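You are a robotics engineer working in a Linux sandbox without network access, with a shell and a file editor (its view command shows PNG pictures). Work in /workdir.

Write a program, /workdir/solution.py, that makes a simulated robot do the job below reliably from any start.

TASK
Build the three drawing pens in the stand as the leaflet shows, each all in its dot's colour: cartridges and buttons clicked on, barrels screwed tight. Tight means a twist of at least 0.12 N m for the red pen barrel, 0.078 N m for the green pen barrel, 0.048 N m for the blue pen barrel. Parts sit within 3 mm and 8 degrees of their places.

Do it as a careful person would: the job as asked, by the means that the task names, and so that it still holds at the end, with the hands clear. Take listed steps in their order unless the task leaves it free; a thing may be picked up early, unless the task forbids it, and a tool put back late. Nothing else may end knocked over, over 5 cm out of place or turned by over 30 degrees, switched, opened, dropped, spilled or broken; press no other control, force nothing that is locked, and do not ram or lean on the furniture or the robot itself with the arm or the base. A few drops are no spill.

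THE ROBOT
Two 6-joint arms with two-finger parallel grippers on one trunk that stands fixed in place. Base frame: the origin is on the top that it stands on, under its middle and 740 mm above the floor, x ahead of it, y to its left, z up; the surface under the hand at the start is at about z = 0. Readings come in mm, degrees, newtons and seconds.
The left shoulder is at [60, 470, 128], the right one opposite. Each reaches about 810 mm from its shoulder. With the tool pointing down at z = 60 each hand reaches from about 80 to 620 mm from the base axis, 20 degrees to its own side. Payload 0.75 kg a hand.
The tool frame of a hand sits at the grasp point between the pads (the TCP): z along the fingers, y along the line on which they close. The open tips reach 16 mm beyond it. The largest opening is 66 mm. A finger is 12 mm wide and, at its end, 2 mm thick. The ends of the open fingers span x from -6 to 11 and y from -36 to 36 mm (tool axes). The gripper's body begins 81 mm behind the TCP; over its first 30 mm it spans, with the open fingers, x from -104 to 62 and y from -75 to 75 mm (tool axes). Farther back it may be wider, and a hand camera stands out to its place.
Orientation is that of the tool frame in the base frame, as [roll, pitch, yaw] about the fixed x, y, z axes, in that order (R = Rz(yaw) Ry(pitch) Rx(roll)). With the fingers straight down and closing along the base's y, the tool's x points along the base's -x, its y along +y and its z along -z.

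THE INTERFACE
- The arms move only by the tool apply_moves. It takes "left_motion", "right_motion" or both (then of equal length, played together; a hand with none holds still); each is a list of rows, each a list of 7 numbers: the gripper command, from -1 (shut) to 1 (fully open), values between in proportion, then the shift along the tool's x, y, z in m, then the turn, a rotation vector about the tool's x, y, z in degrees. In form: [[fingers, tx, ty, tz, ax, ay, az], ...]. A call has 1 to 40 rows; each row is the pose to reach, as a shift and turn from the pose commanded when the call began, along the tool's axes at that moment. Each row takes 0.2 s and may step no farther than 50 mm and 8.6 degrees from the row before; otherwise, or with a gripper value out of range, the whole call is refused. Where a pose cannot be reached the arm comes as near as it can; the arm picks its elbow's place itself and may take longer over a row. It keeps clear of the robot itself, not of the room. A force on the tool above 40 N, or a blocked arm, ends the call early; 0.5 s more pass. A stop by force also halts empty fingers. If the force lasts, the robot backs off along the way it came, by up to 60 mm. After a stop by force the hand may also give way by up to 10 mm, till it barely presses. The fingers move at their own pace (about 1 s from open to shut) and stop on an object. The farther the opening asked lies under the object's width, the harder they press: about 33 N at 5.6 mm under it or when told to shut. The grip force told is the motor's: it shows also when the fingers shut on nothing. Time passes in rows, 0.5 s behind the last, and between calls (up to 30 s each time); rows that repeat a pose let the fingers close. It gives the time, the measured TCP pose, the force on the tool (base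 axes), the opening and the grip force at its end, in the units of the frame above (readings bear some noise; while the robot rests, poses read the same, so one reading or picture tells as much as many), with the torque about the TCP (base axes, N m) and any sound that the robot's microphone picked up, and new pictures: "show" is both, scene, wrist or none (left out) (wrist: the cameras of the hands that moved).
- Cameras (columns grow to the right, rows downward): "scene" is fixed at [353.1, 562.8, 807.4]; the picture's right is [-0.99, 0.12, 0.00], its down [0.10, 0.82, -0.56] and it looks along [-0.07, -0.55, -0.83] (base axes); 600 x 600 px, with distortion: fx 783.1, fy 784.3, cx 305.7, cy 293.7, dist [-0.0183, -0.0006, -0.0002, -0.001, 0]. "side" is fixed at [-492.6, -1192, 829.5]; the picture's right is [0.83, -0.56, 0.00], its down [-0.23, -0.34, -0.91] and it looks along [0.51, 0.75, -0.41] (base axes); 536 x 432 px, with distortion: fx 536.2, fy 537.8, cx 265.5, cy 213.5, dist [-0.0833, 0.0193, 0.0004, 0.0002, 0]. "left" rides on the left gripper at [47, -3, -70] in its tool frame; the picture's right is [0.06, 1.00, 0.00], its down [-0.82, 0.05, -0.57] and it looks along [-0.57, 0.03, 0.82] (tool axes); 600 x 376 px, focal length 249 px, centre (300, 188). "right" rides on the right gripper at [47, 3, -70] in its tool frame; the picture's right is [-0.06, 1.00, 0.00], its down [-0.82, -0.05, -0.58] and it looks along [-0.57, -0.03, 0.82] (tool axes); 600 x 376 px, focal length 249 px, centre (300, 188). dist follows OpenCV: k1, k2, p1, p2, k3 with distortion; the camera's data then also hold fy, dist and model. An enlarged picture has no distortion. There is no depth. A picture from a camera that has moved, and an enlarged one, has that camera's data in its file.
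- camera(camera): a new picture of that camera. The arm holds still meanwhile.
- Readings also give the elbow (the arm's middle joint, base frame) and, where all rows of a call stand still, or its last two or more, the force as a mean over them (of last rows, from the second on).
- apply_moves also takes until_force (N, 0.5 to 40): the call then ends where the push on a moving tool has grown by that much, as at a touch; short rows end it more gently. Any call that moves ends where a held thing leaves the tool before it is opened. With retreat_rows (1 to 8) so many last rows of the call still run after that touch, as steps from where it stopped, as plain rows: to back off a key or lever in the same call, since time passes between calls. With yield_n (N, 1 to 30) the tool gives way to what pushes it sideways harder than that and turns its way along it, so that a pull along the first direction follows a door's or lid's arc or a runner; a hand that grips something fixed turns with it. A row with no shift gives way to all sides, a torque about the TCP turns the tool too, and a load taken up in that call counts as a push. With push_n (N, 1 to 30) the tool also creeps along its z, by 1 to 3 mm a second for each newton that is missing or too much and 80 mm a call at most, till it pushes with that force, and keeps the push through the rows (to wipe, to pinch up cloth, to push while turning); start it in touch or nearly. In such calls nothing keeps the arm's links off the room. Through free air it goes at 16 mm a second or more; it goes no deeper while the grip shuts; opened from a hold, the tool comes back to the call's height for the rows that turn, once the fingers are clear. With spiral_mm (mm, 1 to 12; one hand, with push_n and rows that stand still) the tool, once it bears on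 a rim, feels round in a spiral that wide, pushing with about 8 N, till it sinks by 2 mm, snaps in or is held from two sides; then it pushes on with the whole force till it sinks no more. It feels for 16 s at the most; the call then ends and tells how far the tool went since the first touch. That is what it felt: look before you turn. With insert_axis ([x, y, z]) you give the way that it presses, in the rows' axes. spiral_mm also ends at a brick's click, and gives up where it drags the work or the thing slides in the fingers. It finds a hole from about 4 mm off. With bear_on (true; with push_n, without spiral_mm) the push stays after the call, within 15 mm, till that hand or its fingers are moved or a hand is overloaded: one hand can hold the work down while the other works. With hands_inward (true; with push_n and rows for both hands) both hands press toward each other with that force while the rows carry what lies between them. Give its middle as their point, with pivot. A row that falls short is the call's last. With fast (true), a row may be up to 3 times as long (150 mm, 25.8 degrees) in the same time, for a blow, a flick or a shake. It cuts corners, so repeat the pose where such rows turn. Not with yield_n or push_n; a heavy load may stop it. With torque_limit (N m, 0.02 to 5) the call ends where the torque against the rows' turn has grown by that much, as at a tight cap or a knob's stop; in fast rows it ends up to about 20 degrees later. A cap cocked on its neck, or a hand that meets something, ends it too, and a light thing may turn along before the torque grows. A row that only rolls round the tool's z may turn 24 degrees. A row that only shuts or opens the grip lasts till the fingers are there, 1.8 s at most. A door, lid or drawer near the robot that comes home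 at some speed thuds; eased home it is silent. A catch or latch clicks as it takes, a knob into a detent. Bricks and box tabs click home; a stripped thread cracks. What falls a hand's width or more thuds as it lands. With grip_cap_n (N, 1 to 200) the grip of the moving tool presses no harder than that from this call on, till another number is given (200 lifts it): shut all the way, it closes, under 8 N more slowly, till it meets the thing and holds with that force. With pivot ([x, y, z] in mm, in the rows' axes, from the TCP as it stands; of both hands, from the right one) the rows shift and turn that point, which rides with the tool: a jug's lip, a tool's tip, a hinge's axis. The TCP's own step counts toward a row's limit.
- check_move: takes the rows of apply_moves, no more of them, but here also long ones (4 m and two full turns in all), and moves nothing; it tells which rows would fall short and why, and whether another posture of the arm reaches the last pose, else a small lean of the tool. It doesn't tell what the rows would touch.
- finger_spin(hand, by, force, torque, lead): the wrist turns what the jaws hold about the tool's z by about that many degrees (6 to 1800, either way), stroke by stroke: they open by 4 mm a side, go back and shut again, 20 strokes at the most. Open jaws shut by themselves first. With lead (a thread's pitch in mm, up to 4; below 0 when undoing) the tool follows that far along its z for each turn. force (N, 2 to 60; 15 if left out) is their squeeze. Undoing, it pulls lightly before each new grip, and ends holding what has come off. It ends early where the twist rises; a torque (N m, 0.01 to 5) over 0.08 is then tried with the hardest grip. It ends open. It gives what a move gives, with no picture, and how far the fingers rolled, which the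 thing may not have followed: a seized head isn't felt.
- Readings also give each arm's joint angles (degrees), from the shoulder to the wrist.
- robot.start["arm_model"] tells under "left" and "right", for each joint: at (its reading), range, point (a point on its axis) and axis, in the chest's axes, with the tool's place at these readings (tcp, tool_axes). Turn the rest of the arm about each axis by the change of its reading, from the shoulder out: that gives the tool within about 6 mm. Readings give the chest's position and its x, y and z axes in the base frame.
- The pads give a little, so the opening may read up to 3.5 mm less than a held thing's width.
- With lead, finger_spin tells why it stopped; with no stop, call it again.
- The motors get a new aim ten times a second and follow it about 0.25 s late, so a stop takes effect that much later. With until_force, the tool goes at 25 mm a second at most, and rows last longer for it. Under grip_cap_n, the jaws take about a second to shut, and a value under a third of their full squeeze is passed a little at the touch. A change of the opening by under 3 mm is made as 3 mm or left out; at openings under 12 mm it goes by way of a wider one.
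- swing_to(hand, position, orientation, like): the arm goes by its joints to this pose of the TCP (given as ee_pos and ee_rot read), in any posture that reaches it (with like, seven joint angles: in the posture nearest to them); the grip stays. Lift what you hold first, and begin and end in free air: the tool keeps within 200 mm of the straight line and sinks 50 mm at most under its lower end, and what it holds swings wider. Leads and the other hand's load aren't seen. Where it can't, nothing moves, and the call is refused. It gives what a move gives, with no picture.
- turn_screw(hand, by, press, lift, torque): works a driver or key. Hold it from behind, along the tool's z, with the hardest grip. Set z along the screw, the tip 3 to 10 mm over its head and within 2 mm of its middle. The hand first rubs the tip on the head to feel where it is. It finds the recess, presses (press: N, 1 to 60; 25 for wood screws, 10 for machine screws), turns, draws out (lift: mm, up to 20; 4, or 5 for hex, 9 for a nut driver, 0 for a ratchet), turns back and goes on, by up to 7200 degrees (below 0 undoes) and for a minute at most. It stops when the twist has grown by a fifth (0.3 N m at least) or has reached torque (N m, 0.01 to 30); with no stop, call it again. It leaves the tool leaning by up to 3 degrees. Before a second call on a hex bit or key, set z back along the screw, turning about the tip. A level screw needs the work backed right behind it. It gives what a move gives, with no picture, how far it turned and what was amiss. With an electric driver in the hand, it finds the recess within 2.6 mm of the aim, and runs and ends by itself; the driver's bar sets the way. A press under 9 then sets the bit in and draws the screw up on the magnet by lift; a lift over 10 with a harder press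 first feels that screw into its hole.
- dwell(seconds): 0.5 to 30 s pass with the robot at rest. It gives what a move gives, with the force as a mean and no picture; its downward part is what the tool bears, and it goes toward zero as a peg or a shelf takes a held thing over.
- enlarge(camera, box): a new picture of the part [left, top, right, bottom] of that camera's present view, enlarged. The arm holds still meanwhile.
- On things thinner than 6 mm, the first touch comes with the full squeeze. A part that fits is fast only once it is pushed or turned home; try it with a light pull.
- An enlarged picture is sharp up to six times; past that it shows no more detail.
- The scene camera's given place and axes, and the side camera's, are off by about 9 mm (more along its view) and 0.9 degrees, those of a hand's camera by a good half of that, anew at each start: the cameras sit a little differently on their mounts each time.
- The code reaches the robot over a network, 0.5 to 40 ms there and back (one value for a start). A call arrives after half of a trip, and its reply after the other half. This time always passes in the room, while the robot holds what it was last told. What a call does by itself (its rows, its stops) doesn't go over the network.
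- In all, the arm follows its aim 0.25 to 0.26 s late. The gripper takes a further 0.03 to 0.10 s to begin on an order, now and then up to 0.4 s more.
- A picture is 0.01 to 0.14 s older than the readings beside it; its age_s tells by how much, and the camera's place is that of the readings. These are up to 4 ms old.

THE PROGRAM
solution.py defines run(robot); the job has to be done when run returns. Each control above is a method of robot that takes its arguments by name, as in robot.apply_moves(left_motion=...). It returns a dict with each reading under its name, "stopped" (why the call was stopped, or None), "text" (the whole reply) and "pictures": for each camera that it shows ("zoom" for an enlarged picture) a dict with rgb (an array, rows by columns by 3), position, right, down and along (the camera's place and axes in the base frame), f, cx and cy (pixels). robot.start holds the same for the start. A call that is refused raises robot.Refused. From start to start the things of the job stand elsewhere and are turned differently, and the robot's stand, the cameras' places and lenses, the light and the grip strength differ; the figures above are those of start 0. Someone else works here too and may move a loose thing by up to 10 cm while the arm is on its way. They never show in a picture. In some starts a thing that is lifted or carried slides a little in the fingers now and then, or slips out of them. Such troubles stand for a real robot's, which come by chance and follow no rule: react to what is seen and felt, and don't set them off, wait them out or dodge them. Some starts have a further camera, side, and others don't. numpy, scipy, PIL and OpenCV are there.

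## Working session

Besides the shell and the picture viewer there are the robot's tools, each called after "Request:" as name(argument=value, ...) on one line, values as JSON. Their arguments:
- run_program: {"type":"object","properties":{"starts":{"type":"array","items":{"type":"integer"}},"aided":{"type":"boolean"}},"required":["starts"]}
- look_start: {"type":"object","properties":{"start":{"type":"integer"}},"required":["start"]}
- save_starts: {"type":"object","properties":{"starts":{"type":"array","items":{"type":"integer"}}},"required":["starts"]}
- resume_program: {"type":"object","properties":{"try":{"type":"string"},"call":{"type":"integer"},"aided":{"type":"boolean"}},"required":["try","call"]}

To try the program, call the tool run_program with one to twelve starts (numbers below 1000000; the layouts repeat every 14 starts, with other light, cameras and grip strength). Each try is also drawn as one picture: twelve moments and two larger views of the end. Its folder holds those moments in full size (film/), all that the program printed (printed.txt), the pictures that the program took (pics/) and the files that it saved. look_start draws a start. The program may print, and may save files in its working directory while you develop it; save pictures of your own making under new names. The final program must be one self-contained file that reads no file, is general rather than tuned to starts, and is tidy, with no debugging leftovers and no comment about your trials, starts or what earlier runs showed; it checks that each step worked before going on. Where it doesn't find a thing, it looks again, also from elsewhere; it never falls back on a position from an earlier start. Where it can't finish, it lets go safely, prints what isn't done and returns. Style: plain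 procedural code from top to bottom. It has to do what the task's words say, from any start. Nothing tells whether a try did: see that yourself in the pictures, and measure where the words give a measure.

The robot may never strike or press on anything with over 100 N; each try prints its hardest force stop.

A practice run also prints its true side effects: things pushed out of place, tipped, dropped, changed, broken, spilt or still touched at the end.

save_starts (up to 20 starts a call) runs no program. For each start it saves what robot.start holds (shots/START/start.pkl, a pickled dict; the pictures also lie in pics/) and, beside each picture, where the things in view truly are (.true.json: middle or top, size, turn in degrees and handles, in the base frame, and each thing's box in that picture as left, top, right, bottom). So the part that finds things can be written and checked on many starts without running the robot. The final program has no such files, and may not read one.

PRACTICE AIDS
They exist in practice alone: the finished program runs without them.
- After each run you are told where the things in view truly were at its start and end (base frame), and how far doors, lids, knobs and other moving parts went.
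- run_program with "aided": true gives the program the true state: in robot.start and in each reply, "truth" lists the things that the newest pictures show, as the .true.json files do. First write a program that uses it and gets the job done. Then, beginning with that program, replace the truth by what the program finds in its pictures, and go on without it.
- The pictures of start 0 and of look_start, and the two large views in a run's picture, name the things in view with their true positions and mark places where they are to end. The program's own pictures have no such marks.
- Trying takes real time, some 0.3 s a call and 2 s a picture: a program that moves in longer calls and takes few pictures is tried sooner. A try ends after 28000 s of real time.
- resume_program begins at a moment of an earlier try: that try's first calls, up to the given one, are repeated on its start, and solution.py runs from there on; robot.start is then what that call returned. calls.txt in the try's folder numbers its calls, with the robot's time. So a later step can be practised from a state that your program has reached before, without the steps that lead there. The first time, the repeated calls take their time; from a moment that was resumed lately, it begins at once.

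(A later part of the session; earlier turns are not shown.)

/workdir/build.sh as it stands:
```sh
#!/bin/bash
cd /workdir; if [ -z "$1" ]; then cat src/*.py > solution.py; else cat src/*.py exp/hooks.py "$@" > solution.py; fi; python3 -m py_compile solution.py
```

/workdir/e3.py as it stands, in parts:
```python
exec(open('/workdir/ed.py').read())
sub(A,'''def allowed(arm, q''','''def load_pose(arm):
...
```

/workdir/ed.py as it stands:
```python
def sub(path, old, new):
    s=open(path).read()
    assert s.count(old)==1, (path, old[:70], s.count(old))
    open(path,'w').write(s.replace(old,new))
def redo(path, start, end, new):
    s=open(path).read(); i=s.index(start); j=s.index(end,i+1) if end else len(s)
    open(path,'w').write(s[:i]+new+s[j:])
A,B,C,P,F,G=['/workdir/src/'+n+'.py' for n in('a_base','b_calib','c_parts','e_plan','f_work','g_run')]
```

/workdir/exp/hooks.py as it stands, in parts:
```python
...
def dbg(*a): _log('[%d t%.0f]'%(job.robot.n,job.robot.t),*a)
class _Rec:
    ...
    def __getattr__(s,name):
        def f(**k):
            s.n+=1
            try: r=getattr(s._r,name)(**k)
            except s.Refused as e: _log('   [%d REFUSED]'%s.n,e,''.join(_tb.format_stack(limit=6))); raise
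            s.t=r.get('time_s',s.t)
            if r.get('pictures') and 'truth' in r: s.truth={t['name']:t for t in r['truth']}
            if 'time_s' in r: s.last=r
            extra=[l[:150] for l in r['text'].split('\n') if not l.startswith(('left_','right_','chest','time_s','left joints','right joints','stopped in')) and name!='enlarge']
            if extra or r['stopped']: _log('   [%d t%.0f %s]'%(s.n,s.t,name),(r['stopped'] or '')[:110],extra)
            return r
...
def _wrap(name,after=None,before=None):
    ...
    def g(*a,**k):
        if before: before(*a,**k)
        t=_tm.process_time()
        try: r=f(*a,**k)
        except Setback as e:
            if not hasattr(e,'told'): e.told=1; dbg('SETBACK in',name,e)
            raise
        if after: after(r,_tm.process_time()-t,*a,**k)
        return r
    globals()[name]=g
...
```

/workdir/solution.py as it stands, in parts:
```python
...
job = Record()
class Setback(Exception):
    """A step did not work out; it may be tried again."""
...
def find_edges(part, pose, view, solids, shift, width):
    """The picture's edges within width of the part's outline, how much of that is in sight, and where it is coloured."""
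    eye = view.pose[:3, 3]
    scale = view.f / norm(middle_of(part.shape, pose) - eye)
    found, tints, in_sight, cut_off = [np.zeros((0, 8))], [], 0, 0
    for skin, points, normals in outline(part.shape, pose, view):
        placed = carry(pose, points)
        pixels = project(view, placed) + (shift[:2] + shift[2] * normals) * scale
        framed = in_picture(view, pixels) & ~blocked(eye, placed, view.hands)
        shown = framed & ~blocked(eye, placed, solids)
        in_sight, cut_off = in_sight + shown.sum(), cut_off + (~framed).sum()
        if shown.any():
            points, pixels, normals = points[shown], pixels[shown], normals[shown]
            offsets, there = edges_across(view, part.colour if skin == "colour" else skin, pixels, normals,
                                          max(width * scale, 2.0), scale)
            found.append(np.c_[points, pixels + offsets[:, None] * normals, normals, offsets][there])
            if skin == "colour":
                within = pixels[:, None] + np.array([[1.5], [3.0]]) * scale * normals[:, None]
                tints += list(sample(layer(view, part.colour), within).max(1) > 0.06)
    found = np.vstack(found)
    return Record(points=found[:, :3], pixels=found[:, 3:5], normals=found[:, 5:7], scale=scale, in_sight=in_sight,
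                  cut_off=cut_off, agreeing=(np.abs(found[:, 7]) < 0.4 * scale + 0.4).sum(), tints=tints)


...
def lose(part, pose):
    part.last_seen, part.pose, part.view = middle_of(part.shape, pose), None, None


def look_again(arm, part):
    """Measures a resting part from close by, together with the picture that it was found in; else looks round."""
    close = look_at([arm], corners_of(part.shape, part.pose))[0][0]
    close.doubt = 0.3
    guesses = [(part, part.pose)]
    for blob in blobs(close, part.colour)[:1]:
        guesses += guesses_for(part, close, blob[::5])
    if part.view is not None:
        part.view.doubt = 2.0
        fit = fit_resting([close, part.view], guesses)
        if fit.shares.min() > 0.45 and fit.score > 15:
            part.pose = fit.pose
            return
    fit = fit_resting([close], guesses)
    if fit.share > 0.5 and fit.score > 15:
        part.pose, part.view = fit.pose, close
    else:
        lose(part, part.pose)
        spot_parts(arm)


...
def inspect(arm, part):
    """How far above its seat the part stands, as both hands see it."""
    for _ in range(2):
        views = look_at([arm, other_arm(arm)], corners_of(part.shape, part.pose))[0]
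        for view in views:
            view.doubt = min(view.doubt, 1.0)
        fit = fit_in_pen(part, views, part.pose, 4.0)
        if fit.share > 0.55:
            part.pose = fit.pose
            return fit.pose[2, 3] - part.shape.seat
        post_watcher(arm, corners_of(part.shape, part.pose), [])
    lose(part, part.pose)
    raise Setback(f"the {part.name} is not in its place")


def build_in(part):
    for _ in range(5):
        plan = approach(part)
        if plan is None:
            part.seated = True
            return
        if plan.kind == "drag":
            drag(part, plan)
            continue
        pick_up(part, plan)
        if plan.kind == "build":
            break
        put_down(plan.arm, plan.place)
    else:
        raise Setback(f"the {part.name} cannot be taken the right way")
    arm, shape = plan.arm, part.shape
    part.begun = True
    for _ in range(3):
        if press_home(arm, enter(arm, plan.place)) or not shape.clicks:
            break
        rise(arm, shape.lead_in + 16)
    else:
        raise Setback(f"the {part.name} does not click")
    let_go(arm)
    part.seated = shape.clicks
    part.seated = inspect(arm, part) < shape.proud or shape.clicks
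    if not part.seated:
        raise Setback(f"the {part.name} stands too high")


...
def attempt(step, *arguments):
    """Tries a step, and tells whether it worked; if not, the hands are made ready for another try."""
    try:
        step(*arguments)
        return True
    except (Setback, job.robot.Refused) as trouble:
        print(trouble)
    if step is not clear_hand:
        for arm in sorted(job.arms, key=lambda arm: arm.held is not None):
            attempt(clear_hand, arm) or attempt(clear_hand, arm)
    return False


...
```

Request:
run_program(starts=[0,3,5,8], aided=true)

```text
start 0: the program ran to its end; ended at 565 s after 255 calls; force stops 0; side effects: none; picture: runs/034_start0/film.png
truly, at the start (base frame, mm): red nib unit middle [450.0, 75.0, 20.0], turned 11.0 degrees; green nib unit middle [465.0, 19.0, 20.0], turned 137.0 degrees; blue nib unit middle [239.0, 184.0, 20.0], turned 83.0 degrees; red ink cartridge middle [395.0, 210.0, 40.0], turned -90.0 degrees; red pen barrel middle [395.0, -130.0, 55.0], turned -90.0 degrees; red end button middle [470.0, -221.0, 20.0], turned 113.0 degrees; green ink cartridge middle [395.0, 320.0, 40.0], turned -90.0 degrees; green pen barrel middle [395.0, -185.0, 55.0], turned -90.0 degrees; green end button middle [395.0, -101.0, 20.0], turned 107.0 degrees; blue ink cartridge middle [395.0, 265.0, 40.0], turned -90.0 degrees; blue pen barrel middle [395.0, -240.0, 55.0], turned -90.0 degrees; blue end button middle [432.0, -294.0, 20.0], turned 47.0 degrees; pen stand middle [345.0, 40.0, 30.0], turned -90.0 degrees; pen parts board middle [345.0, 40.0, 19.0], turned -90.0 degrees; drawing pen set leaflet middle [610.0, 40.0, 133.0], turned -90.0 degrees
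truly, at the end (base frame, mm): red nib unit middle [353.0, 100.0, 47.0], turned -150.0 degrees; green nib unit middle [353.0, 40.0, 47.0], turned -151.0 degrees; blue nib unit middle [353.0, -20.0, 47.0], turned -31.0 degrees; red ink cartridge middle [395.0, 210.0, 40.0], turned -90.0 degrees; red pen barrel middle [395.0, -130.0, 55.0], turned -90.0 degrees; red end button middle [470.0, -221.0, 20.0], turned 113.0 degrees; green ink cartridge middle [395.0, 320.0, 40.0], turned -90.0 degrees; green pen barrel middle [395.0, -185.0, 55.0], turned -90.0 degrees; green end button middle [395.0, -101.0, 20.0], turned 107.0 degrees; blue ink cartridge middle [395.0, 265.0, 40.0], turned -90.0 degrees; blue pen barrel middle [395.0, -240.0, 55.0], turned -90.0 degrees; blue end button middle [432.0, -294.0, 20.0], turned 47.0 degrees
Not built in: red cartridge, green cartridge, blue cartridge, red barrel, green barrel, blue barrel, red button, green button, blue button

start 3: the program ran to its end; ended at 508 s after 235 calls; force stops 0; side effects: none; picture: runs/034_start3/film.png
truly, at the start (base frame, mm): red nib unit middle [416.0, 100.0, 20.0], turned 135.0 degrees; green nib unit middle [339.0, 174.0, 20.0], turned 11.0 degrees; blue nib unit middle [222.0, 320.0, 20.0], turned 57.0 degrees; red ink cartridge middle [395.0, 210.0, 40.0], turned -90.0 degrees; red pen barrel middle [395.0, -130.0, 55.0], turned -90.0 degrees; red end button middle [413.0, -286.0, 20.0], turned 52.0 degrees; green ink cartridge middle [395.0, 320.0, 40.0], turned -90.0 degrees; green pen barrel middle [395.0, -185.0, 55.0], turned -90.0 degrees; green end button middle [337.0, -171.0, 20.0], turned -13.0 degrees; blue ink cartridge middle [395.0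, 265.0, 40.0], turned -90.0 degrees; blue pen barrel middle [395.0, -240.0, 55.0], turned -90.0 degrees; blue end button middle [237.0, -260.0, 20.0], turned -31.0 degrees
truly, at the end (base frame, mm): red nib unit middle [353.0, 100.0, 47.0], turned 31.0 degrees; green nib unit middle [353.0, 40.0, 47.0], turned 29.0 degrees; blue nib unit middle [353.0, -20.0, 47.0], turned -30.0 degrees; red ink cartridge middle [395.0, 210.0, 40.0], turned -90.0 degrees; red pen barrel middle [395.0, -130.0, 55.0], turned -90.0 degrees; red end button middle [413.0, -286.0, 20.0], turned 52.0 degrees; green ink cartridge middle [395.0, 320.0, 40.0], turned -90.0 degrees; green pen barrel middle [395.0, -185.0, 55.0], turned -90.0 degrees; green end button middle [337.0, -171.0, 20.0], turned -13.0 degrees; blue ink cartridge middle [395.0, 265.0, 40.0], turned -90.0 degrees; blue pen barrel middle [395.0, -240.0, 55.0], turned -90.0 degrees; blue end button middle [237.0, -260.0, 20.0], turned -31.0 degrees
Not built in: red cartridge, green cartridge, blue cartridge, red barrel, green barrel, blue barrel, red button, green button, blue button

start 5: the program ran to its end; ended at 635 s after 307 calls; force stops 0; side effects: none; picture: runs/034_start5/film.png
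truly, at the start (base frame, mm): red nib unit middle [388.0, 34.0, 20.0], turned -1.0 degrees; green nib unit middle [286.0, 217.0, 20.0], turned -142.0 degrees; blue nib unit middle [233.0, 356.0, 20.0], turned 148.0 degrees; red ink cartridge middle [345.0, 210.0, 40.0], turned -90.0 degrees; red pen barrel middle [345.0, -130.0, 55.0], turned -90.0 degrees; red end button middle [430.0, -255.0, 20.0], turned -173.0 degrees; green ink cartridge middle [345.0, 320.0, 40.0], turned -90.0 degrees; green pen barrel middle [345.0, -185.0, 55.0], turned -90.0 degrees; green end button middle [294.0, 166.0, 20.0], turned -116.0 degrees; blue ink cartridge middle [345.0, 265.0, 40.0], turned -90.0 degrees; blue pen barrel middle [345.0, -240.0, 55.0], turned -90.0 degrees; blue end button middle [397.0, -198.0, 20.0], turned -90.0 degrees
truly, at the end (base frame, mm): red nib unit middle [303.0, 100.0, 47.0], turned 150.0 degrees; green nib unit middle [303.0, 40.0, 47.0], turned -29.0 degrees; blue nib unit middle [303.0, -20.0, 47.0], turned -150.0 degrees; red ink cartridge middle [345.0, 210.0, 40.0], turned -90.0 degrees; red pen barrel middle [345.0, -130.0, 55.0], turned -90.0 degrees; red end button middle [430.0, -255.0, 20.0], turned -173.0 degrees; green ink cartridge middle [345.0, 320.0, 40.0], turned -90.0 degrees; green pen barrel middle [345.0, -185.0, 55.0], turned -90.0 degrees; green end button middle [294.0, 166.0, 20.0], turned -116.0 degrees; blue ink cartridge middle [345.0, 265.0, 40.0], turned -90.0 degrees; blue pen barrel middle [345.0, -240.0, 55.0], turned -90.0 degrees; blue end button middle [397.0, -198.0, 20.0], turned -90.0 degrees
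Not built in: red cartridge, green cartridge, blue cartridge, red barrel, green barrel, blue barrel, red button, green button, blue button

start 8: the program ran to its end; ended at 555 s after 270 calls; force stops 0; side effects: none; picture: runs/034_start8/film.png
truly, at the start (base frame, mm): red nib unit middle [277.0, 109.0, 20.0], turned -87.0 degrees; green nib unit middle [461.0, 297.0, 20.0], turned -40.0 degrees; blue nib unit middle [196.0, 372.0, 20.0], turned -17.0 degrees; red ink cartridge middle [395.0, 260.0, 40.0], turned -90.0 degrees; red pen barrel middle [395.0, -80.0, 55.0], turned -90.0 degrees; red end button middle [209.0, -150.0, 20.0], turned 63.0 degrees; green ink cartridge middle [395.0, 370.0, 40.0], turned -90.0 degrees; green pen barrel middle [395.0, -135.0, 55.0], turned -90.0 degrees; green end button middle [493.0, 122.0, 20.0], turned 89.0 degrees; blue ink cartridge middle [395.0, 315.0, 40.0], turned -90.0 degrees; blue pen barrel middle [395.0, -190.0, 55.0], turned -90.0 degrees; blue end button middle [365.0, -264.0, 7.0], turned 179.0 degrees
truly, at the end (base frame, mm): red nib unit middle [353.0, 150.0, 47.0], turned -149.0 degrees; green nib unit middle [353.0, 90.0, 47.0], turned -150.0 degrees; blue nib unit middle [353.0, 30.0, 47.0], turned -150.0 degrees; red ink cartridge middle [395.0, 260.0, 40.0], turned -90.0 degrees; red pen barrel middle [395.0, -80.0, 55.0], turned -90.0 degrees; red end button middle [209.0, -150.0, 20.0], turned 63.0 degrees; green ink cartridge middle [395.0, 370.0, 40.0], turned -90.0 degrees; green pen barrel middle [395.0, -135.0, 55.0], turned -90.0 degrees; green end button middle [493.0, 122.0, 20.0], turned 89.0 degrees; blue ink cartridge middle [395.0, 315.0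, 40.0], turned -90.0 degrees; blue pen barrel middle [395.0, -190.0, 55.0], turned -90.0 degrees; blue end button middle [365.0, -264.0, 7.0], turned 179.0 degrees
Not built in: red cartridge, green cartridge, blue cartridge, red barrel, green barrel, blue barrel, red button, green button, blue button
```

```bash
cd /workdir && for s in 0 3 5 8; do echo == $s; grep -E "YAW|lean|peck|inspect|SETB" runs/034_start$s/log.txt | grep -v "lean [036] " | cut -c1-110; done
```

```text
== 0
[130 t374] YAW ERROR 11
[135 t377] YAW ERROR 11
[138 t381]   peck IN n 3 [0.1 0.3 7.1] [ 1.  -0.3]
[142 t384]     lean 9 yaw 30.3 [0.  0.  6.9] [1.  0.3] 15.9
[143 t385]     lean 5 yaw 34.8 [-0.   0.1  6.6] [0.6 0.6] 15.9
[144 t386]     lean 5 yaw 40.2 [-0.1  0.1  6. ] [1.  0.4] 15.9
[145 t387]     lean 5 yaw 44.5 [-0.5 -0.1 -0.2] [ 0.7 -0.1] 15.9
[151 t391]   inspect -0.1
[186 t460] YAW ERROR -13
[191 t463] YAW ERROR -13
[198 t470]   peck IN n 7 [-0.  -0.3  7.5] [ 0.7 -0. ]
[202 t474]     lean 9 yaw 30.0 [-0.2 -0.1  6.9] [0.7 0.5] 15.9
[203 t474]     lean 5 yaw 34.4 [-0.2 -0.1  6.8] [0.6 0.8] 15.9
[204 t476]     lean 5 yaw 39.4 [-0.2 -0.1  7. ] [0.8 0.3] 15.9
[205 t476]     lean 5 yaw 44.6 [-0.3 -0.3  7. ] [0.4 0.7] 15.9
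[206 t477]     lean 5 yaw 36.2 [-0.2 -0.1  6.9] [0.8 0.4] 15.9
[207 t478]     lean 5 yaw 26.0 [-0.3 -0.1  6.6] [0.8 0.4] 15.9
[208 t479]     lean 5 yaw 20.5 [-0.1 -0.2  4. ] [0.6 0.3] 15.9
[209 t480]     lean 5 yaw 16.1 [-0.2  0.3 -0.1] [0.9 0. ] 15.9
[215 t484]   inspect -0.1
[231 t528] YAW ERROR 8
[236 t531] YAW ERROR 8
[239 t534]   peck IN n 3 [-0.1  0.4  7.2] [ 0.2 -0.4]
[243 t538]     lean 9 yaw 30.3 [ 0.4 -0.3  6.9] [-0.3  0.1] 15.9
[244 t539]     lean 5 yaw 34.6 [ 0.1 -0.2  6.8] [-0.2  0.4] 15.9
[245 t540]     lean 5 yaw 39.2 [0.1 0.2 2.5] [-0.1 -0.2] 15.9
[251 t544]   inspect 0.2
== 3
[109 t314] YAW ERROR 11
[114 t317] YAW ERROR 11
[119 t322]   peck IN n 5 [-0.   0.5  6.9] [ 0. -1.]
[123 t326]     lean 9 yaw 29.7 [0.1 0.3 6.5] [-0.5 -0.4] 15.8
[124 t327]     lean 5 yaw 33.9 [0.2 0.2 6.7] [-0.5 -0.6] 15.8
[125 t328]     lean 5 yaw 38.9 [-0.1  0.2  5.5] [-0.5 -0.2] 15.8
[126 t328]     lean 5 yaw 43.9 [-0.2  0.5 -0.1] [ 0.2 -0.5] 15.8
[132 t333]   inspect -0.0
[167 t398] YAW ERROR -13
[172 t402] YAW ERROR -13
[175 t406]   peck IN n 3 [-0.3  0.2  6.9] [-0.2 -1.1]
[179 t409]     lean 9 yaw 29.8 [-0.   0.   6.6] [-0.5 -0.6] 15.8
[180 t410]     lean 5 yaw 33.9 [ 0.1 -0.2  7. ] [-0.3 -0.7] 15.8
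[181 t411]     lean 5 yaw 39.3 [ 0.5 -0.1  7. ] [-0.3 -0.4] 15.8
[182 t412]     lean 5 yaw 44.5 [ 1.3 -1.   7.7] [-0.6 -0.2] 15.8
[183 t413]     lean 5 yaw 35.4 [ 0.4 -0.2  7.1] [-0.4 -0.6] 15.8
[184 t414]     lean 5 yaw 25.4 [-0.1  0.3  6.5] [-0.7 -0.5] 15.8
[185 t415]     lean 5 yaw 20.1 [-0.2 -0.1  5.2] [-0.5 -0.7] 15.8
[186 t416]     lean 5 yaw 15.4 [ 0.1  0.1 -0.1] [-0.4 -0.4] 15.8
[192 t420]   inspect -0.1
[209 t470] YAW ERROR 8
[214 t473] YAW ERROR 8
[220 t479]   peck IN n 6 [-0.1 -0.1  7.2] [1.9 0.9]
[224 t483]     lean 9 yaw 29.8 [ 0.3 -0.   7.1] [0.  0.1] 15.8
[225 t484]     lean 5 yaw 34.0 [ 0.  -0.1  6.7] [-0.2  0. ] 15.8
[226 t484]     lean 5 yaw 39.3 [-0.1  0.1  2.2] [ 0.1 -0.2] 15.8
[232 t489]   inspect 0.1
== 5
[125 t353] YAW ERROR 11
[130 t356] YAW ERROR 11
[134 t361]   peck IN n 4 [-0.3  0.5  7.4] [ 0.8 -0.4]
[138 t364]     lean 9 yaw 30.3 [-0.3  0.5  7.2] [ 0.8 -0.2] 15.9
[139 t366]     lean 5 yaw 34.7 [-0.2  0.4  6.8] [1.  0.1] 15.9
[140 t366]     lean 5 yaw 40.2 [0.1 0.2 5.1] [ 1.1 -0. ] 15.9
[141 t367]     lean 5 yaw 44.5 [-0.1  0.   0.1] [0.8 0. ] 15.9
[147 t372]   inspect -0.0
[179 t444] YAW ERROR -13
[184 t447] YAW ERROR -13
[191 t454]   peck rim n 7 [ 0.2 -1.3  8.6] [0.3 0.1]
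[195 t458]   peck IN n 4 [ 0.7 -0.3  7.2] [ 0.2 -0.3]
[199 t461]     lean 9 yaw 29.7 [0.2 0.4 7. ] [-0.5 -0.3] 14.1
[200 t462]     lean 5 yaw 33.9 [0.1 0.5 7.5] [-0.5 -0.6] 14.1
[201 t463]     lean 5 yaw 39.2 [-0.   0.3  7.4] [-0.3 -0.6] 14.1
[202 t464]     lean 5 yaw 44.0 [0.  0.4 7.3] [-0.7 -0.5] 14.1
[203 t465]     lean 5 yaw 35.4 [0.1 0.4 7.1] [-0.5 -0.4] 14.1
[204 t466]     lean 5 yaw 25.4 [0.1 0.3 6.6] [-0.5 -0.4] 14.1
[205 t467]     lean 5 yaw 19.8 [-0.2  0.3  2.8] [-0.2 -0.3] 14.1
[211 t472]   inspect 0.0
[271 t590] YAW ERROR 8
[276 t593] YAW ERROR 8
[290 t605]   peck IN n 14 [0.1 0.5 7.4] [0.5 0. ]
[294 t609]     lean 9 yaw 30.3 [-0.  -0.6  6.6] [-0.5  0.6] 15.9
[295 t610]     lean 5 yaw 34.9 [-0.1 -0.6  6.5] [-0.6  0.6] 15.9
[296 t611]     lean 5 yaw 39.7 [-0.2 -0.7 -0.2] [0.1 0.7] 15.9
[302 t615]   inspect -0.2
== 8
[128 t350] YAW ERROR 11
[133 t354] YAW ERROR 11
[136 t357]   peck IN n 3 [-0.3  0.3  7. ] [ 1.1 -0.2]
[140 t361]     lean 9 yaw 30.5 [-0.2 -0.1  6.7] [0.9 0.4] 15.8
[141 t362]     lean 5 yaw 34.9 [-0.4  0.1  6.6] [0.9 0.3] 15.8
[142 t363]     lean 5 yaw 40.0 [-0.4  0.   4.7] [0.6 0.2] 15.8
[143 t364]     lean 5 yaw 44.7 [-0.5  0.3 -0.3] [0.6 0.3] 15.8
[149 t368]   inspect 0.0
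[182 t429] YAW ERROR -13
[187 t432] YAW ERROR -13
[192 t437]   peck IN n 5 [-0.5 -0.4  7.3] [ 1. -0.]
[196 t441]     lean 9 yaw 30.2 [-0.1 -0.2  6.7] [0.6 0.7] 15.8
[197 t442]     lean 5 yaw 34.7 [-0.2  0.   6.5] [0.3 0.4] 15.8
[198 t443]     lean 5 yaw 39.7 [-0.2 -0.2  7. ] [0.3 0.4] 15.8
[199 t444]     lean 5 yaw 45.0 [-0.3 -0.3  6.9] [0.5 0.5] 15.8
[200 t445]     lean 5 yaw 36.3 [-0.3 -0.1  6.8] [0.5 0.4] 15.8
[201 t446]     lean 5 yaw 26.1 [-0.3 -0.2  6.6] [0.9 0.2] 15.8
[202 t447]     lean 5 yaw 21.1 [-0.1 -0.1  6.1] [0.8 0.4] 15.8
[203 t448]     lean 5 yaw 16.0 [-0.5  0.3 -0.4] [ 0.5 -0.3] 15.8
[209 t452]   inspect 0.0
[245 t521] YAW ERROR 8
[250 t524] YAW ERROR 8
[255 t530]   peck IN n 5 [-0.4  0.4  6.6] [ 1.4 -0.1]
[259 t533]     lean 9 yaw 30.4 [-0.5  0.2  6.2] [1.1 0.4] 15.8
[260 t534]     lean 5 yaw 34.8 [-0.2  0.3  6. ] [0.7 0.3] 15.8
[261 t535]     lean 5 yaw 40.4 [-0.6  0.6 -0.8] [ 1.1 -0.4] 15.8
[267 t539]   inspect 0.0
```

```bash
cd /workdir && cat > e4.py <<'E'
exec(open('/workdir/ed.py').read())
sub(F,'''    """How far above its seat the part stands, as both hands see it."""''','''    """How far above its seat the part stands, as both hands see it; infinite if they do not see it there."""''')
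sub(F,'''    lose(part, part.pose)
    raise Setback(f"the {part.name} is not in its place")
''','''    return np.inf
''')
sub(F,'''    part.seated = inspect(arm, part) < shape.proud or shape.clicks
    if not part.seated:
        raise Setback(f"the {part.name} stands too high")
''','''    height = inspect(arm, part)
    if not shape.clicks and height >= shape.proud:
        if np.isinf(height):
            lose(part, part.pose)
        raise Setback(f"the {part.name} is not in its place")
    part.seated = True
''')
sub(G,"    except (Setback, job.robot.Refused) as trouble:","    except Exception as trouble:")
sub('/workdir/exp/hooks.py',"""            raise
        if after""","""            raise
        except Exception as e:
            if not hasattr(e,'told'): e.told=1; dbg('EXCEPTION in',name,_tb.format_exc())
            raise
        if after""")
sub('/workdir/exp/hooks.py',"""'time_s','left joints'""","""'time_s','stops so far','left joints'""")
E
python3 e4.py; ./build.sh; awk 'length>120{print FILENAME": "FNR": "length}' solution.py; python3 -m pyflakes solution.py 2>&1 | head; wc solution.py
```

```text
solution.py: 888: 121
python3.13: No module named pyflakes
 1794 10391 81716 solution.py
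```

```bash
cd /workdir && cat > e5.py <<'E'
exec(open('/workdir/ed.py').read())
sub(C,'''"""The picture's edges within width of the part's outline, how much of that is in sight, and where it is coloured."""''','''"""The picture's edges within width of the part's outline, how much of that shows, and where it is coloured."""''')
E
python3 e5.py; ./build.sh; awk 'length>120{print FILENAME": "FNR": "length}' solution.py; python3 - <<'E'
import ast,re
s=open('/workdir/solution.py').read(); t=ast.parse(s)
names=[n.name for n in t.body if isinstance(n,ast.FunctionDef)]+[x.id for n in t.body if isinstance(n,ast.Assign) for tt in n.targets for x in ast.walk(tt) if isinstance(x,ast.Name)]
print([n for n in names if len(re.findall(r'\b'+n+r'\b',s))<2])
for f in t.body:
    if isinstance(f,ast.FunctionDef):
        st={x.id for x in ast.walk(f) if isinstance(x,ast.Name) and isinstance(x.ctx,ast.Store)}|{a.arg for a in f.args.args}
        ld={x.id for x in ast.walk(f) if isinstance(x,ast.Name) and isinstance(x.ctx,ast.Load)}
        if st-ld-{'_'}: print(f.name,st-ld)
E
```

```text
[]
```

Request:
run_program(starts=[42,43,44,45,46,47,48,49,50,51,52,53])

```text
start 42: the program ran to its end; ended at 1491 s after 788 calls; force stops 0; side effects: none; picture: runs/035_start42/film.png
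truly, at the start (base frame, mm): red nib unit middle [450.0, 75.0, 20.0], turned 11.0 degrees; green nib unit middle [465.0, 19.0, 20.0], turned 137.0 degrees; blue nib unit middle [239.0, 184.0, 20.0], turned 83.0 degrees; red ink cartridge middle [395.0, 210.0, 40.0], turned -90.0 degrees; red pen barrel middle [395.0, -130.0, 55.0], turned -90.0 degrees; red end button middle [470.0, -221.0, 20.0], turned 113.0 degrees; green ink cartridge middle [395.0, 320.0, 40.0], turned -90.0 degrees; green pen barrel middle [395.0, -185.0, 55.0], turned -90.0 degrees; green end button middle [395.0, -101.0, 20.0], turned 107.0 degrees; blue ink cartridge middle [395.0, 265.0, 40.0], turned -90.0 degrees; blue pen barrel middle [395.0, -240.0, 55.0], turned -90.0 degrees; blue end button middle [432.0, -294.0, 20.0], turned 47.0 degrees; pen stand middle [345.0, 40.0, 30.0], turned -90.0 degrees; pen parts board middle [345.0, 40.0, 19.0], turned -90.0 degrees
truly, at the end (base frame, mm): red nib unit middle [353.0, 101.0, 47.0], turned -152.0 degrees; green nib unit middle [353.0, 41.0, 47.0], turned -153.0 degrees; blue nib unit middle [353.0, -19.0, 47.0], turned -31.0 degrees; red ink cartridge middle [353.0, 101.0, 91.0], turned -102.0 degrees; red pen barrel middle [353.0, 101.0, 100.0], turned 178.0 degrees; red end button middle [353.0, 101.0, 141.0], turned 53.0 degrees; green ink cartridge middle [353.0, 41.0, 91.0], turned -123.0 degrees; green pen barrel middle [353.0, 41.0, 100.0], turned 34.0 degrees; green end button middle [353.0, 41.0, 141.0], turned 68.0 degrees; blue ink cartridge middle [353.0, -19.0, 91.0], turned 19.0 degrees; blue pen barrel middle [353.0, -19.0, 100.0], turned 48.0 degrees; blue end button middle [353.0, -19.0, 141.0], turned 167.0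 degrees
All three pens are built.

start 43: the program ran to its end; ended at 1545 s after 827 calls; force stops 0; side effects: none; picture: runs/035_start43/film.png
truly, at the start (base frame, mm): red nib unit middle [389.0, 254.0, 20.0], turned -163.0 degrees; green nib unit middle [424.0, 36.0, 20.0], turned -122.0 degrees; blue nib unit middle [337.0, 396.0, 8.0], turned -124.0 degrees; red ink cartridge middle [345.0, 210.0, 40.0], turned -90.0 degrees; red pen barrel middle [345.0, -130.0, 55.0], turned -90.0 degrees; red end button middle [387.0, -243.0, 20.0], turned 93.0 degrees; green ink cartridge middle [345.0, 320.0, 40.0], turned -90.0 degrees; green pen barrel middle [345.0, -185.0, 55.0], turned -90.0 degrees; green end button middle [366.0, -34.0, 20.0], turned 45.0 degrees; blue ink cartridge middle [345.0, 265.0, 40.0], turned -90.0 degrees; blue pen barrel middle [345.0, -240.0, 55.0], turned -90.0 degrees; blue end button middle [205.0, -112.0, 20.0], turned 12.0 degrees; pen stand middle [295.0, 40.0, 30.0], turned -90.0 degrees; pen parts board middle [295.0, 40.0, 19.0], turned -90.0 degrees; drawing pen set leaflet middle [560.0, 40.0, 133.0], turned -90.0 degrees
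truly, at the end (base frame, mm): red nib unit middle [302.0, 100.0, 47.0], turned -152.0 degrees; green nib unit middle [302.0, 40.0, 47.0], turned 28.0 degrees; blue nib unit middle [302.0, -20.0, 47.0], turned 87.0 degrees; red ink cartridge middle [303.0, 100.0, 91.0], turned -119.0 degrees; red pen barrel middle [302.0, 100.0, 100.0], turned 157.0 degrees; red end button middle [302.0, 100.0, 141.0], turned -100.0 degrees; green ink cartridge middle [303.0, 40.0, 91.0], turned -123.0 degrees; green pen barrel middle [302.0, 40.0, 100.0], turned 67.0 degrees; green end button middle [302.0, 40.0, 141.0], turned -65.0 degrees; blue ink cartridge middle [302.0, -20.0, 91.0], turned 125.0 degrees; blue pen barrel middle [302.0, -20.0, 100.0], turned -173.0 degrees; blue end button middle [302.0, -20.0, 141.0], turned -8.0 degrees
All three pens are built.

start 44: the program ran to its end; ended at 500 s after 234 calls; force stops 0; side effects: dp nib green is still touched; picture: runs/035_start44/film.png
truly, at the start (base frame, mm): red nib unit middle [432.0, 145.0, 20.0], turned -61.0 degrees; green nib unit middle [444.0, -8.0, 20.0], turned -52.0 degrees; blue nib unit middle [358.0, 292.0, 20.0], turned -102.0 degrees; red ink cartridge middle [395.0, 210.0, 40.0], turned -90.0 degrees; red pen barrel middle [395.0, -130.0, 55.0], turned -90.0 degrees; red end button middle [438.0, -284.0, 20.0], turned -98.0 degrees; green ink cartridge middle [395.0, 320.0, 40.0], turned -90.0 degrees; green pen barrel middle [395.0, -185.0, 55.0], turned -90.0 degrees; green end button middle [448.0, -54.0, 20.0], turned -60.0 degrees; blue ink cartridge middle [395.0, 265.0, 40.0], turned -90.0 degrees; blue pen barrel middle [395.0, -240.0, 55.0], turned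 -90.0 degrees; blue end button middle [349.0, -242.0, 20.0], turned -50.0 degrees; pen stand middle [345.0, 40.0, 30.0], turned -90.0 degrees; pen parts board middle [345.0, 40.0, 19.0], turned -90.0 degrees; drawing pen set leaflet middle [610.0, 40.0, 133.0], turned -90.0 degrees
truly, at the end (base frame, mm): red nib unit middle [353.0, 100.0, 47.0], turned -149.0 degrees; green nib unit middle [351.0, 30.0, 155.0], turned 24.0 degrees; blue nib unit middle [358.0, 292.0, 20.0], turned -102.0 degrees; red ink cartridge middle [395.0, 210.0, 40.0], turned -90.0 degrees; red pen barrel middle [395.0, -130.0, 55.0], turned -90.0 degrees; red end button middle [438.0, -284.0, 20.0], turned -98.0 degrees; green ink cartridge middle [395.0, 320.0, 40.0], turned -90.0 degrees; green pen barrel middle [395.0, -185.0, 55.0], turned -90.0 degrees; green end button middle [448.0, -54.0, 20.0], turned -60.0 degrees; blue ink cartridge middle [395.0, 265.0, 40.0], turned -90.0 degrees; blue pen barrel middle [395.0, -240.0, 55.0], turned -90.0 degrees; blue end button middle [349.0, -242.0, 20.0], turned -50.0 degrees; pen stand middle [345.0, 40.0, 30.0], turned -90.0 degrees; pen parts board middle [345.0, 40.0, 19.0], turned -90.0 degrees; drawing pen set leaflet middle [610.0, 40.0, 133.0], turned -90.0 degrees
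the left arm cannot follow a straight line there
the left hand cannot rise
the left hand cannot rise
the left hand cannot rise
the left hand cannot rise
the left hand cannot rise
the left hand cannot rise
the left hand cannot rise
the left hand cannot rise
the left hand cannot rise
the left hand cannot rise
the left hand cannot rise
the left hand cannot rise
the left hand cannot rise
the left hand cannot rise
the left hand cannot rise
the left hand cannot rise
the left hand cannot rise
the left hand cannot rise
the left hand cannot rise
the left hand cannot rise
the left hand cannot rise
the left hand cannot rise
the left hand cannot rise
the left hand cannot rise
the left hand cannot rise
the left hand cannot rise
the left hand cannot rise
the left hand cannot rise
the left hand cannot rise
the left hand cannot rise
the left hand cannot rise
the left hand cannot rise
the left hand cannot rise
the left hand cannot rise
the left hand cannot rise
the left hand cannot rise
the left hand cannot rise
the left hand cannot rise
the left hand cannot rise
the left hand cannot rise
the left hand cannot rise
the left hand cannot rise
the left hand cannot rise
the left hand cannot rise
the left arm has no free way
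the left hand cannot rise
the left hand cannot rise
Not built in: green nib unit, blue nib unit, red cartridge, green cartridge, blue cartridge, red barrel, green barrel, blue barrel, red button, green button, blue button

start 45: the program ran to its end; ended at 1457 s after 814 calls; force stops 0; side effects: none; picture: runs/035_start45/film.png
truly, at the start (base frame, mm): red nib unit middle [416.0, 100.0, 20.0], turned 135.0 degrees; green nib unit middle [339.0, 174.0, 20.0], turned 11.0 degrees; blue nib unit middle [222.0, 320.0, 20.0], turned 57.0 degrees; red ink cartridge middle [395.0, 210.0, 40.0], turned -90.0 degrees; red pen barrel middle [395.0, -130.0, 55.0], turned -90.0 degrees; red end button middle [413.0, -286.0, 20.0], turned 52.0 degrees; green ink cartridge middle [395.0, 320.0, 40.0], turned -90.0 degrees; green pen barrel middle [395.0, -185.0, 55.0], turned -90.0 degrees; green end button middle [337.0, -171.0, 20.0], turned -13.0 degrees; blue ink cartridge middle [395.0, 265.0, 40.0], turned -90.0 degrees; blue pen barrel middle [395.0, -240.0, 55.0], turned -90.0 degrees; blue end button middle [237.0, -260.0, 20.0], turned -31.0 degrees
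truly, at the end (base frame, mm): red nib unit middle [353.0, 100.0, 47.0], turned 29.0 degrees; green nib unit middle [353.0, 40.0, 47.0], turned 27.0 degrees; blue nib unit middle [353.0, -20.0, 47.0], turned -33.0 degrees; red ink cartridge middle [353.0, 100.0, 91.0], turned -111.0 degrees; red pen barrel middle [353.0, 100.0, 100.0], turned -142.0 degrees; red end button middle [353.0, 100.0, 141.0], turned -7.0 degrees; green ink cartridge middle [353.0, 40.0, 91.0], turned -123.0 degrees; green pen barrel middle [353.0, 40.0, 100.0], turned -173.0 degrees; green end button middle [353.0, 40.0, 141.0], turned -123.0 degrees; blue ink cartridge middle [353.0, -20.0, 91.0], turned 115.0 degrees; blue pen barrel middle [353.0, -20.0, 100.0], turned 147.0 degrees; blue end button middle [353.0, -20.0, 141.0], turned -151.0 degrees
All three pens are built.

start 46: the program ran to its end; ended at 1481 s after 784 calls; force stops 0; side effects: none; picture: runs/035_start46/film.png
truly, at the start (base frame, mm): red nib unit middle [350.0, 223.0, 20.0], turned -5.0 degrees; green nib unit middle [424.0, 237.0, 20.0], turned -105.0 degrees; blue nib unit middle [363.0, 330.0, 20.0], turned 47.0 degrees; red ink cartridge middle [395.0, 210.0, 40.0], turned -90.0 degrees; red pen barrel middle [395.0, -130.0, 55.0], turned -90.0 degrees; red end button middle [236.0, -217.0, 20.0], turned 10.0 degrees; green ink cartridge middle [395.0, 320.0, 40.0], turned -90.0 degrees; green pen barrel middle [395.0, -185.0, 55.0], turned -90.0 degrees; green end button middle [412.0, 71.0, 20.0], turned 78.0 degrees; blue ink cartridge middle [395.0, 265.0, 40.0], turned -90.0 degrees; blue pen barrel middle [395.0, -240.0, 55.0], turned -90.0 degrees; blue end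 button middle [412.0, -289.0, 20.0], turned 96.0 degrees; pen stand middle [345.0, 40.0, 30.0], turned -90.0 degrees; pen parts board middle [345.0, 40.0, 19.0], turned -90.0 degrees
truly, at the end (base frame, mm): red nib unit middle [353.0, 100.0, 47.0], turned -153.0 degrees; green nib unit middle [353.0, 40.0, 47.0], turned -152.0 degrees; blue nib unit middle [353.0, -20.0, 47.0], turned -33.0 degrees; red ink cartridge middle [353.0, 100.0, 91.0], turned -103.0 degrees; red pen barrel middle [353.0, 100.0, 100.0], turned 171.0 degrees; red end button middle [353.0, 100.0, 141.0], turned 151.0 degrees; green ink cartridge middle [353.0, 40.0, 91.0], turned -123.0 degrees; green pen barrel middle [353.0, 40.0, 100.0], turned 28.0 degrees; green end button middle [353.0, 40.0, 141.0], turned 128.0 degrees; blue ink cartridge middle [353.0, -20.0, 91.0], turned 17.0 degrees; blue pen barrel middle [353.0, -20.0, 100.0], turned 57.0 degrees; blue end button middle [353.0, -20.0, 141.0], turned -113.0 degrees
All three pens are built.

start 47: the program ran to its end; ended at 1438 s after 788 calls; force stops 0; side effects: none; picture: runs/035_start47/film.png
truly, at the start (base frame, mm): red nib unit middle [388.0, 34.0, 20.0], turned -1.0 degrees; green nib unit middle [286.0, 217.0, 20.0], turned -142.0 degrees; blue nib unit middle [233.0, 356.0, 20.0], turned 148.0 degrees; red ink cartridge middle [345.0, 210.0, 40.0], turned -90.0 degrees; red pen barrel middle [345.0, -130.0, 55.0], turned -90.0 degrees; red end button middle [430.0, -255.0, 20.0], turned -173.0 degrees; green ink cartridge middle [345.0, 320.0, 40.0], turned -90.0 degrees; green pen barrel middle [345.0, -185.0, 55.0], turned -90.0 degrees; green end button middle [294.0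, 166.0, 20.0], turned -116.0 degrees; blue ink cartridge middle [345.0, 265.0, 40.0], turned -90.0 degrees; blue pen barrel middle [345.0, -240.0, 55.0], turned -90.0 degrees; blue end button middle [397.0, -198.0, 20.0], turned -90.0 degrees; pen stand middle [295.0, 40.0, 30.0], turned -90.0 degrees; pen parts board middle [295.0, 40.0, 19.0], turned -90.0 degrees; drawing pen set leaflet middle [567.0, 60.0, 133.0], turned -91.0 degrees
truly, at the end (base frame, mm): red nib unit middle [303.0, 100.0, 47.0], turned -152.0 degrees; green nib unit middle [303.0, 40.0, 47.0], turned 27.0 degrees; blue nib unit middle [303.0, -20.0, 47.0], turned -152.0 degrees; red ink cartridge middle [303.0, 100.0, 91.0], turned -113.0 degrees; red pen barrel middle [303.0, 100.0, 100.0], turned 161.0 degrees; red end button middle [303.0, 100.0, 141.0], turned -29.0 degrees; green ink cartridge middle [303.0, 40.0, 91.0], turned -124.0 degrees; green pen barrel middle [303.0, 40.0, 100.0], turned 2.0 degrees; green end button middle [303.0, 40.0, 141.0], turned 113.0 degrees; blue ink cartridge middle [303.0, -20.0, 91.0], turned -2.0 degrees; blue pen barrel middle [303.0, -20.0, 100.0], turned 38.0 degrees; blue end button middle [303.0, -20.0, 141.0], turned 51.0 degrees
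All three pens are built.

start 48: the program ran to its end; ended at 1476 s after 774 calls; force stops 0; side effects: none; picture: runs/035_start48/film.png
truly, at the start (base frame, mm): red nib unit middle [369.0, 179.0, 20.0], turned -32.0 degrees; green nib unit middle [305.0, 162.0, 26.0], turned 60.0 degrees; blue nib unit middle [218.0, 338.0, 20.0], turned -47.0 degrees; red ink cartridge middle [395.0, 210.0, 40.0], turned -90.0 degrees; red pen barrel middle [395.0, -130.0, 55.0], turned -90.0 degrees; red end button middle [422.0, -197.0, 20.0], turned -174.0 degrees; green ink cartridge middle [395.0, 320.0, 40.0], turned -90.0 degrees; green pen barrel middle [395.0, -185.0, 55.0], turned -90.0 degrees; green end button middle [464.0, -16.0, 20.0], turned 88.0 degrees; blue ink cartridge middle [395.0, 265.0, 40.0], turned -90.0 degrees; blue pen barrel middle [395.0, -240.0, 55.0], turned -90.0 degrees; blue end button middle [197.0, -26.0, 20.0], turned 155.0 degrees
truly, at the end (base frame, mm): red nib unit middle [353.0, 100.0, 47.0], turned 29.0 degrees; green nib unit middle [353.0, 40.0, 47.0], turned 28.0 degrees; blue nib unit middle [353.0, -20.0, 47.0], turned -32.0 degrees; red ink cartridge middle [353.0, 100.0, 91.0], turned -101.0 degrees; red pen barrel middle [353.0, 100.0, 100.0], turned -142.0 degrees; red end button middle [353.0, 100.0, 141.0], turned 78.0 degrees; green ink cartridge middle [353.0, 40.0, 91.0], turned -122.0 degrees; green pen barrel middle [353.0, 40.0, 100.0], turned -172.0 degrees; green end button middle [353.0, 40.0, 141.0], turned 98.0 degrees; blue ink cartridge middle [353.0, -20.0, 91.0], turned 27.0 degrees; blue pen barrel middle [353.0, -20.0, 100.0], turned 158.0 degrees; blue end button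 middle [353.0, -20.0, 141.0], turned 15.0 degrees
All three pens are built.

start 49: the program ran to its end; ended at 1510 s after 892 calls; force stops 0; side effects: none; picture: runs/035_start49/film.png
truly, at the start (base frame, mm): red nib unit middle [369.0, 263.0, 20.0], turned 113.0 degrees; green nib unit middle [357.0, 168.0, 20.0], turned -49.0 degrees; blue nib unit middle [222.0, 343.0, 20.0], turned -82.0 degrees; red ink cartridge middle [395.0, 210.0, 40.0], turned -90.0 degrees; red pen barrel middle [395.0, -130.0, 55.0], turned -90.0 degrees; red end button middle [206.0, -113.0, 20.0], turned 179.0 degrees; green ink cartridge middle [395.0, 320.0, 40.0], turned -90.0 degrees; green pen barrel middle [395.0, -185.0, 55.0], turned -90.0 degrees; green end button middle [436.0, 90.0, 20.0], turned -30.0 degrees; blue ink cartridge middle [395.0, 265.0, 40.0], turned -90.0 degrees; blue pen barrel middle [395.0, -240.0, 55.0], turned -90.0 degrees; blue end button middle [202.0, -160.0, 20.0], turned -157.0 degrees; pen stand middle [345.0, 40.0, 30.0], turned -90.0 degrees; pen parts board middle [345.0, 40.0, 19.0], turned -90.0 degrees
truly, at the end (base frame, mm): red nib unit middle [353.0, 100.0, 47.0], turned -153.0 degrees; green nib unit middle [353.0, 40.0, 47.0], turned 27.0 degrees; blue nib unit middle [353.0, -20.0, 47.0], turned -33.0 degrees; red ink cartridge middle [353.0, 100.0, 91.0], turned -113.0 degrees; red pen barrel middle [353.0, 100.0, 100.0], turned -148.0 degrees; red end button middle [353.0, 100.0, 141.0], turned -141.0 degrees; green ink cartridge middle [353.0, 40.0, 91.0], turned -124.0 degrees; green pen barrel middle [353.0, 40.0, 100.0], turned 151.0 degrees; green end button middle [353.0,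 40.0, 141.0], turned 60.0 degrees; blue ink cartridge middle [353.0, -20.0, 91.0], turned 108.0 degrees; blue pen barrel middle [353.0, -20.0, 100.0], turned 68.0 degrees; blue end button middle [353.0, -20.0, 141.0], turned -50.0 degrees
All three pens are built.

start 50: the program ran to its end; ended at 1403 s after 740 calls; force stops 0; side effects: none; picture: runs/035_start50/film.png
truly, at the start (base frame, mm): red nib unit middle [277.0, 109.0, 20.0], turned -87.0 degrees; green nib unit middle [461.0, 297.0, 20.0], turned -40.0 degrees; blue nib unit middle [196.0, 372.0, 20.0], turned -17.0 degrees; red ink cartridge middle [395.0, 260.0, 40.0], turned -90.0 degrees; red pen barrel middle [395.0, -80.0, 55.0], turned -90.0 degrees; red end button middle [209.0, -150.0, 20.0], turned 63.0 degrees; green ink cartridge middle [395.0, 370.0, 40.0], turned -90.0 degrees; green pen barrel middle [395.0, -135.0, 55.0], turned -90.0 degrees; green end button middle [493.0, 122.0, 20.0], turned 89.0 degrees; blue ink cartridge middle [395.0, 315.0, 40.0], turned -90.0 degrees; blue pen barrel middle [395.0, -190.0, 55.0], turned -90.0 degrees; blue end button middle [365.0, -264.0, 7.0], turned 179.0 degrees; pen stand middle [345.0, 90.0, 30.0], turned -90.0 degrees; pen parts board middle [345.0, 90.0, 19.0], turned -90.0 degrees
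truly, at the end (base frame, mm): red nib unit middle [353.0, 151.0, 47.0], turned -153.0 degrees; green nib unit middle [353.0, 91.0, 47.0], turned -153.0 degrees; blue nib unit middle [353.0, 31.0, 47.0], turned 28.0 degrees; red ink cartridge middle [353.0, 151.0, 91.0], turned -113.0 degrees; red pen barrel middle [353.0, 151.0, 100.0], turned 4.0 degrees; red end button middle [353.0, 151.0, 141.0], turned -177.0 degrees; green ink cartridge middle [353.0, 91.0, 91.0], turned -123.0 degrees; green pen barrel middle [353.0, 91.0, 100.0], turned -146.0 degrees; green end button middle [353.0, 91.0, 141.0], turned -141.0 degrees; blue ink cartridge middle [353.0, 31.0, 91.0], turned -122.0 degrees; blue pen barrel middle [353.0, 31.0, 100.0], turned -172.0 degrees; blue end button middle [353.0, 31.0, 141.0], turned -98.0 degrees
All three pens are built.

start 51: the program ran to its end; ended at 1493 s after 780 calls; force stops 0; side effects: none; picture: runs/035_start51/film.png
truly, at the start (base frame, mm): red nib unit middle [472.0, 93.0, 20.0], turned -20.0 degrees; green nib unit middle [410.0, 145.0, 20.0], turned -59.0 degrees; blue nib unit middle [256.0, 78.0, 20.0], turned 162.0 degrees; red ink cartridge middle [395.0, 210.0, 40.0], turned -90.0 degrees; red pen barrel middle [395.0, -130.0, 55.0], turned -90.0 degrees; red end button middle [385.0, -296.0, 20.0], turned 77.0 degrees; green ink cartridge middle [395.0, 320.0, 40.0], turned -90.0 degrees; green pen barrel middle [395.0, -185.0, 55.0], turned -90.0 degrees; green end button middle [284.0, -101.0, 20.0], turned 83.0 degrees; blue ink cartridge middle [395.0, 265.0, 40.0], turned -90.0 degrees; blue pen barrel middle [395.0, -240.0, 55.0], turned -90.0 degrees; blue end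 button middle [257.0, -228.0, 20.0], turned 161.0 degrees; pen stand middle [345.0, 40.0, 30.0], turned -90.0 degrees; pen parts board middle [345.0, 40.0, 19.0], turned -90.0 degrees
truly, at the end (base frame, mm): red nib unit middle [352.0, 101.0, 47.0], turned -152.0 degrees; green nib unit middle [352.0, 41.0, 47.0], turned -152.0 degrees; blue nib unit middle [352.0, -19.0, 47.0], turned -33.0 degrees; red ink cartridge middle [352.0, 101.0, 91.0], turned -112.0 degrees; red pen barrel middle [352.0, 101.0, 100.0], turned -146.0 degrees; red end button middle [352.0, 101.0, 141.0], turned 7.0 degrees; green ink cartridge middle [352.0, 41.0, 92.0], turned -123.0 degrees; green pen barrel middle [352.0, 41.0, 100.0], turned 36.0 degrees; green end button middle [352.0, 41.0, 141.0], turned -167.0 degrees; blue ink cartridge middle [352.0, -19.0, 91.0], turned 7.0 degrees; blue pen barrel middle [352.0, -19.0, 100.0], turned 157.0 degrees; blue end button middle [352.0, -19.0, 141.0], turned 51.0 degrees
All three pens are built.

start 52: the program ran to its end; ended at 1488 s after 827 calls; force stops 0; side effects: none; picture: runs/035_start52/film.png
truly, at the start (base frame, mm): red nib unit middle [304.0, 177.0, 20.0], turned 167.0 degrees; green nib unit middle [279.0, 87.0, 20.0], turned -136.0 degrees; blue nib unit middle [431.0, 310.0, 20.0], turned 100.0 degrees; red ink cartridge middle [395.0, 210.0, 40.0], turned -90.0 degrees; red pen barrel middle [395.0, -130.0, 55.0], turned -90.0 degrees; red end button middle [459.0, -292.0, 20.0], turned -100.0 degrees; green ink cartridge middle [395.0, 320.0, 40.0], turned -90.0 degrees; green pen barrel middle [395.0, -185.0, 55.0], turned -90.0 degrees; green end button middle [457.0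, 57.0, 20.0], turned 146.0 degrees; blue ink cartridge middle [395.0, 265.0, 40.0], turned -90.0 degrees; blue pen barrel middle [395.0, -240.0, 55.0], turned -90.0 degrees; blue end button middle [204.0, -167.0, 20.0], turned 161.0 degrees
truly, at the end (base frame, mm): red nib unit middle [353.0, 99.0, 47.0], turned -152.0 degrees; green nib unit middle [353.0, 40.0, 47.0], turned 27.0 degrees; blue nib unit middle [353.0, -21.0, 47.0], turned -33.0 degrees; red ink cartridge middle [353.0, 99.0, 91.0], turned -103.0 degrees; red pen barrel middle [353.0, 99.0, 100.0], turned -148.0 degrees; red end button middle [353.0, 99.0, 141.0], turned -160.0 degrees; green ink cartridge middle [353.0, 40.0, 91.0], turned -123.0 degrees; green pen barrel middle [353.0, 40.0, 100.0], turned 67.0 degrees; green end button middle [353.0, 40.0, 141.0], turned -114.0 degrees; blue ink cartridge middle [353.0, -20.0, 91.0], turned 107.0 degrees; blue pen barrel middle [353.0, -21.0, 100.0], turned 167.0 degrees; blue end button middle [353.0, -21.0, 141.0], turned 42.0 degrees
All three pens are built.

start 53: the program ran to its end; ended at 1606 s after 895 calls; force stops 0; side effects: none; picture: runs/035_start53/film.png
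truly, at the start (base frame, mm): red nib unit middle [456.0, 100.0, 20.0], turned 168.0 degrees; green nib unit middle [351.0, -111.0, 20.0], turned 131.0 degrees; blue nib unit middle [458.0, 297.0, 20.0], turned -135.0 degrees; red ink cartridge middle [395.0, 210.0, 40.0], turned -90.0 degrees; red pen barrel middle [395.0, -130.0, 55.0], turned -90.0 degrees; red end button middle [228.0, -287.0, 20.0], turned 13.0 degrees; green ink cartridge middle [395.0, 320.0, 40.0], turned -90.0 degrees; green pen barrel middle [395.0, -185.0, 55.0], turned -90.0 degrees; green end button middle [277.0, -95.0, 20.0], turned -147.0 degrees; blue ink cartridge middle [395.0, 265.0, 40.0], turned -90.0 degrees; blue pen barrel middle [395.0, -240.0, 55.0], turned -90.0 degrees; blue end button middle [426.0, -276.0, 20.0], turned -73.0 degrees; pen stand middle [345.0, 40.0, 30.0], turned -90.0 degrees; pen parts board middle [345.0, 40.0, 19.0], turned -90.0 degrees
truly, at the end (base frame, mm): red nib unit middle [352.0, 100.0, 47.0], turned 87.0 degrees; green nib unit middle [352.0, 40.0, 47.0], turned -152.0 degrees; blue nib unit middle [352.0, -19.0, 47.0], turned -33.0 degrees; red ink cartridge middle [352.0, 100.0, 92.0], turned -102.0 degrees; red pen barrel middle [352.0, 100.0, 100.0], turned -98.0 degrees; red end button middle [352.0, 100.0, 141.0], turned -177.0 degrees; green ink cartridge middle [352.0, 40.0, 91.0], turned -133.0 degrees; green pen barrel middle [352.0, 40.0, 100.0], turned -160.0 degrees; green end button middle [352.0, 40.0, 141.0], turned -99.0 degrees; blue ink cartridge middle [352.0, -19.0, 91.0], turned 94.0 degrees; blue pen barrel middle [352.0, -19.0, 100.0], turned 147.0 degrees; blue end button middle [352.0, -19.0, 141.0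], turned -154.0 degrees
All three pens are built.
```

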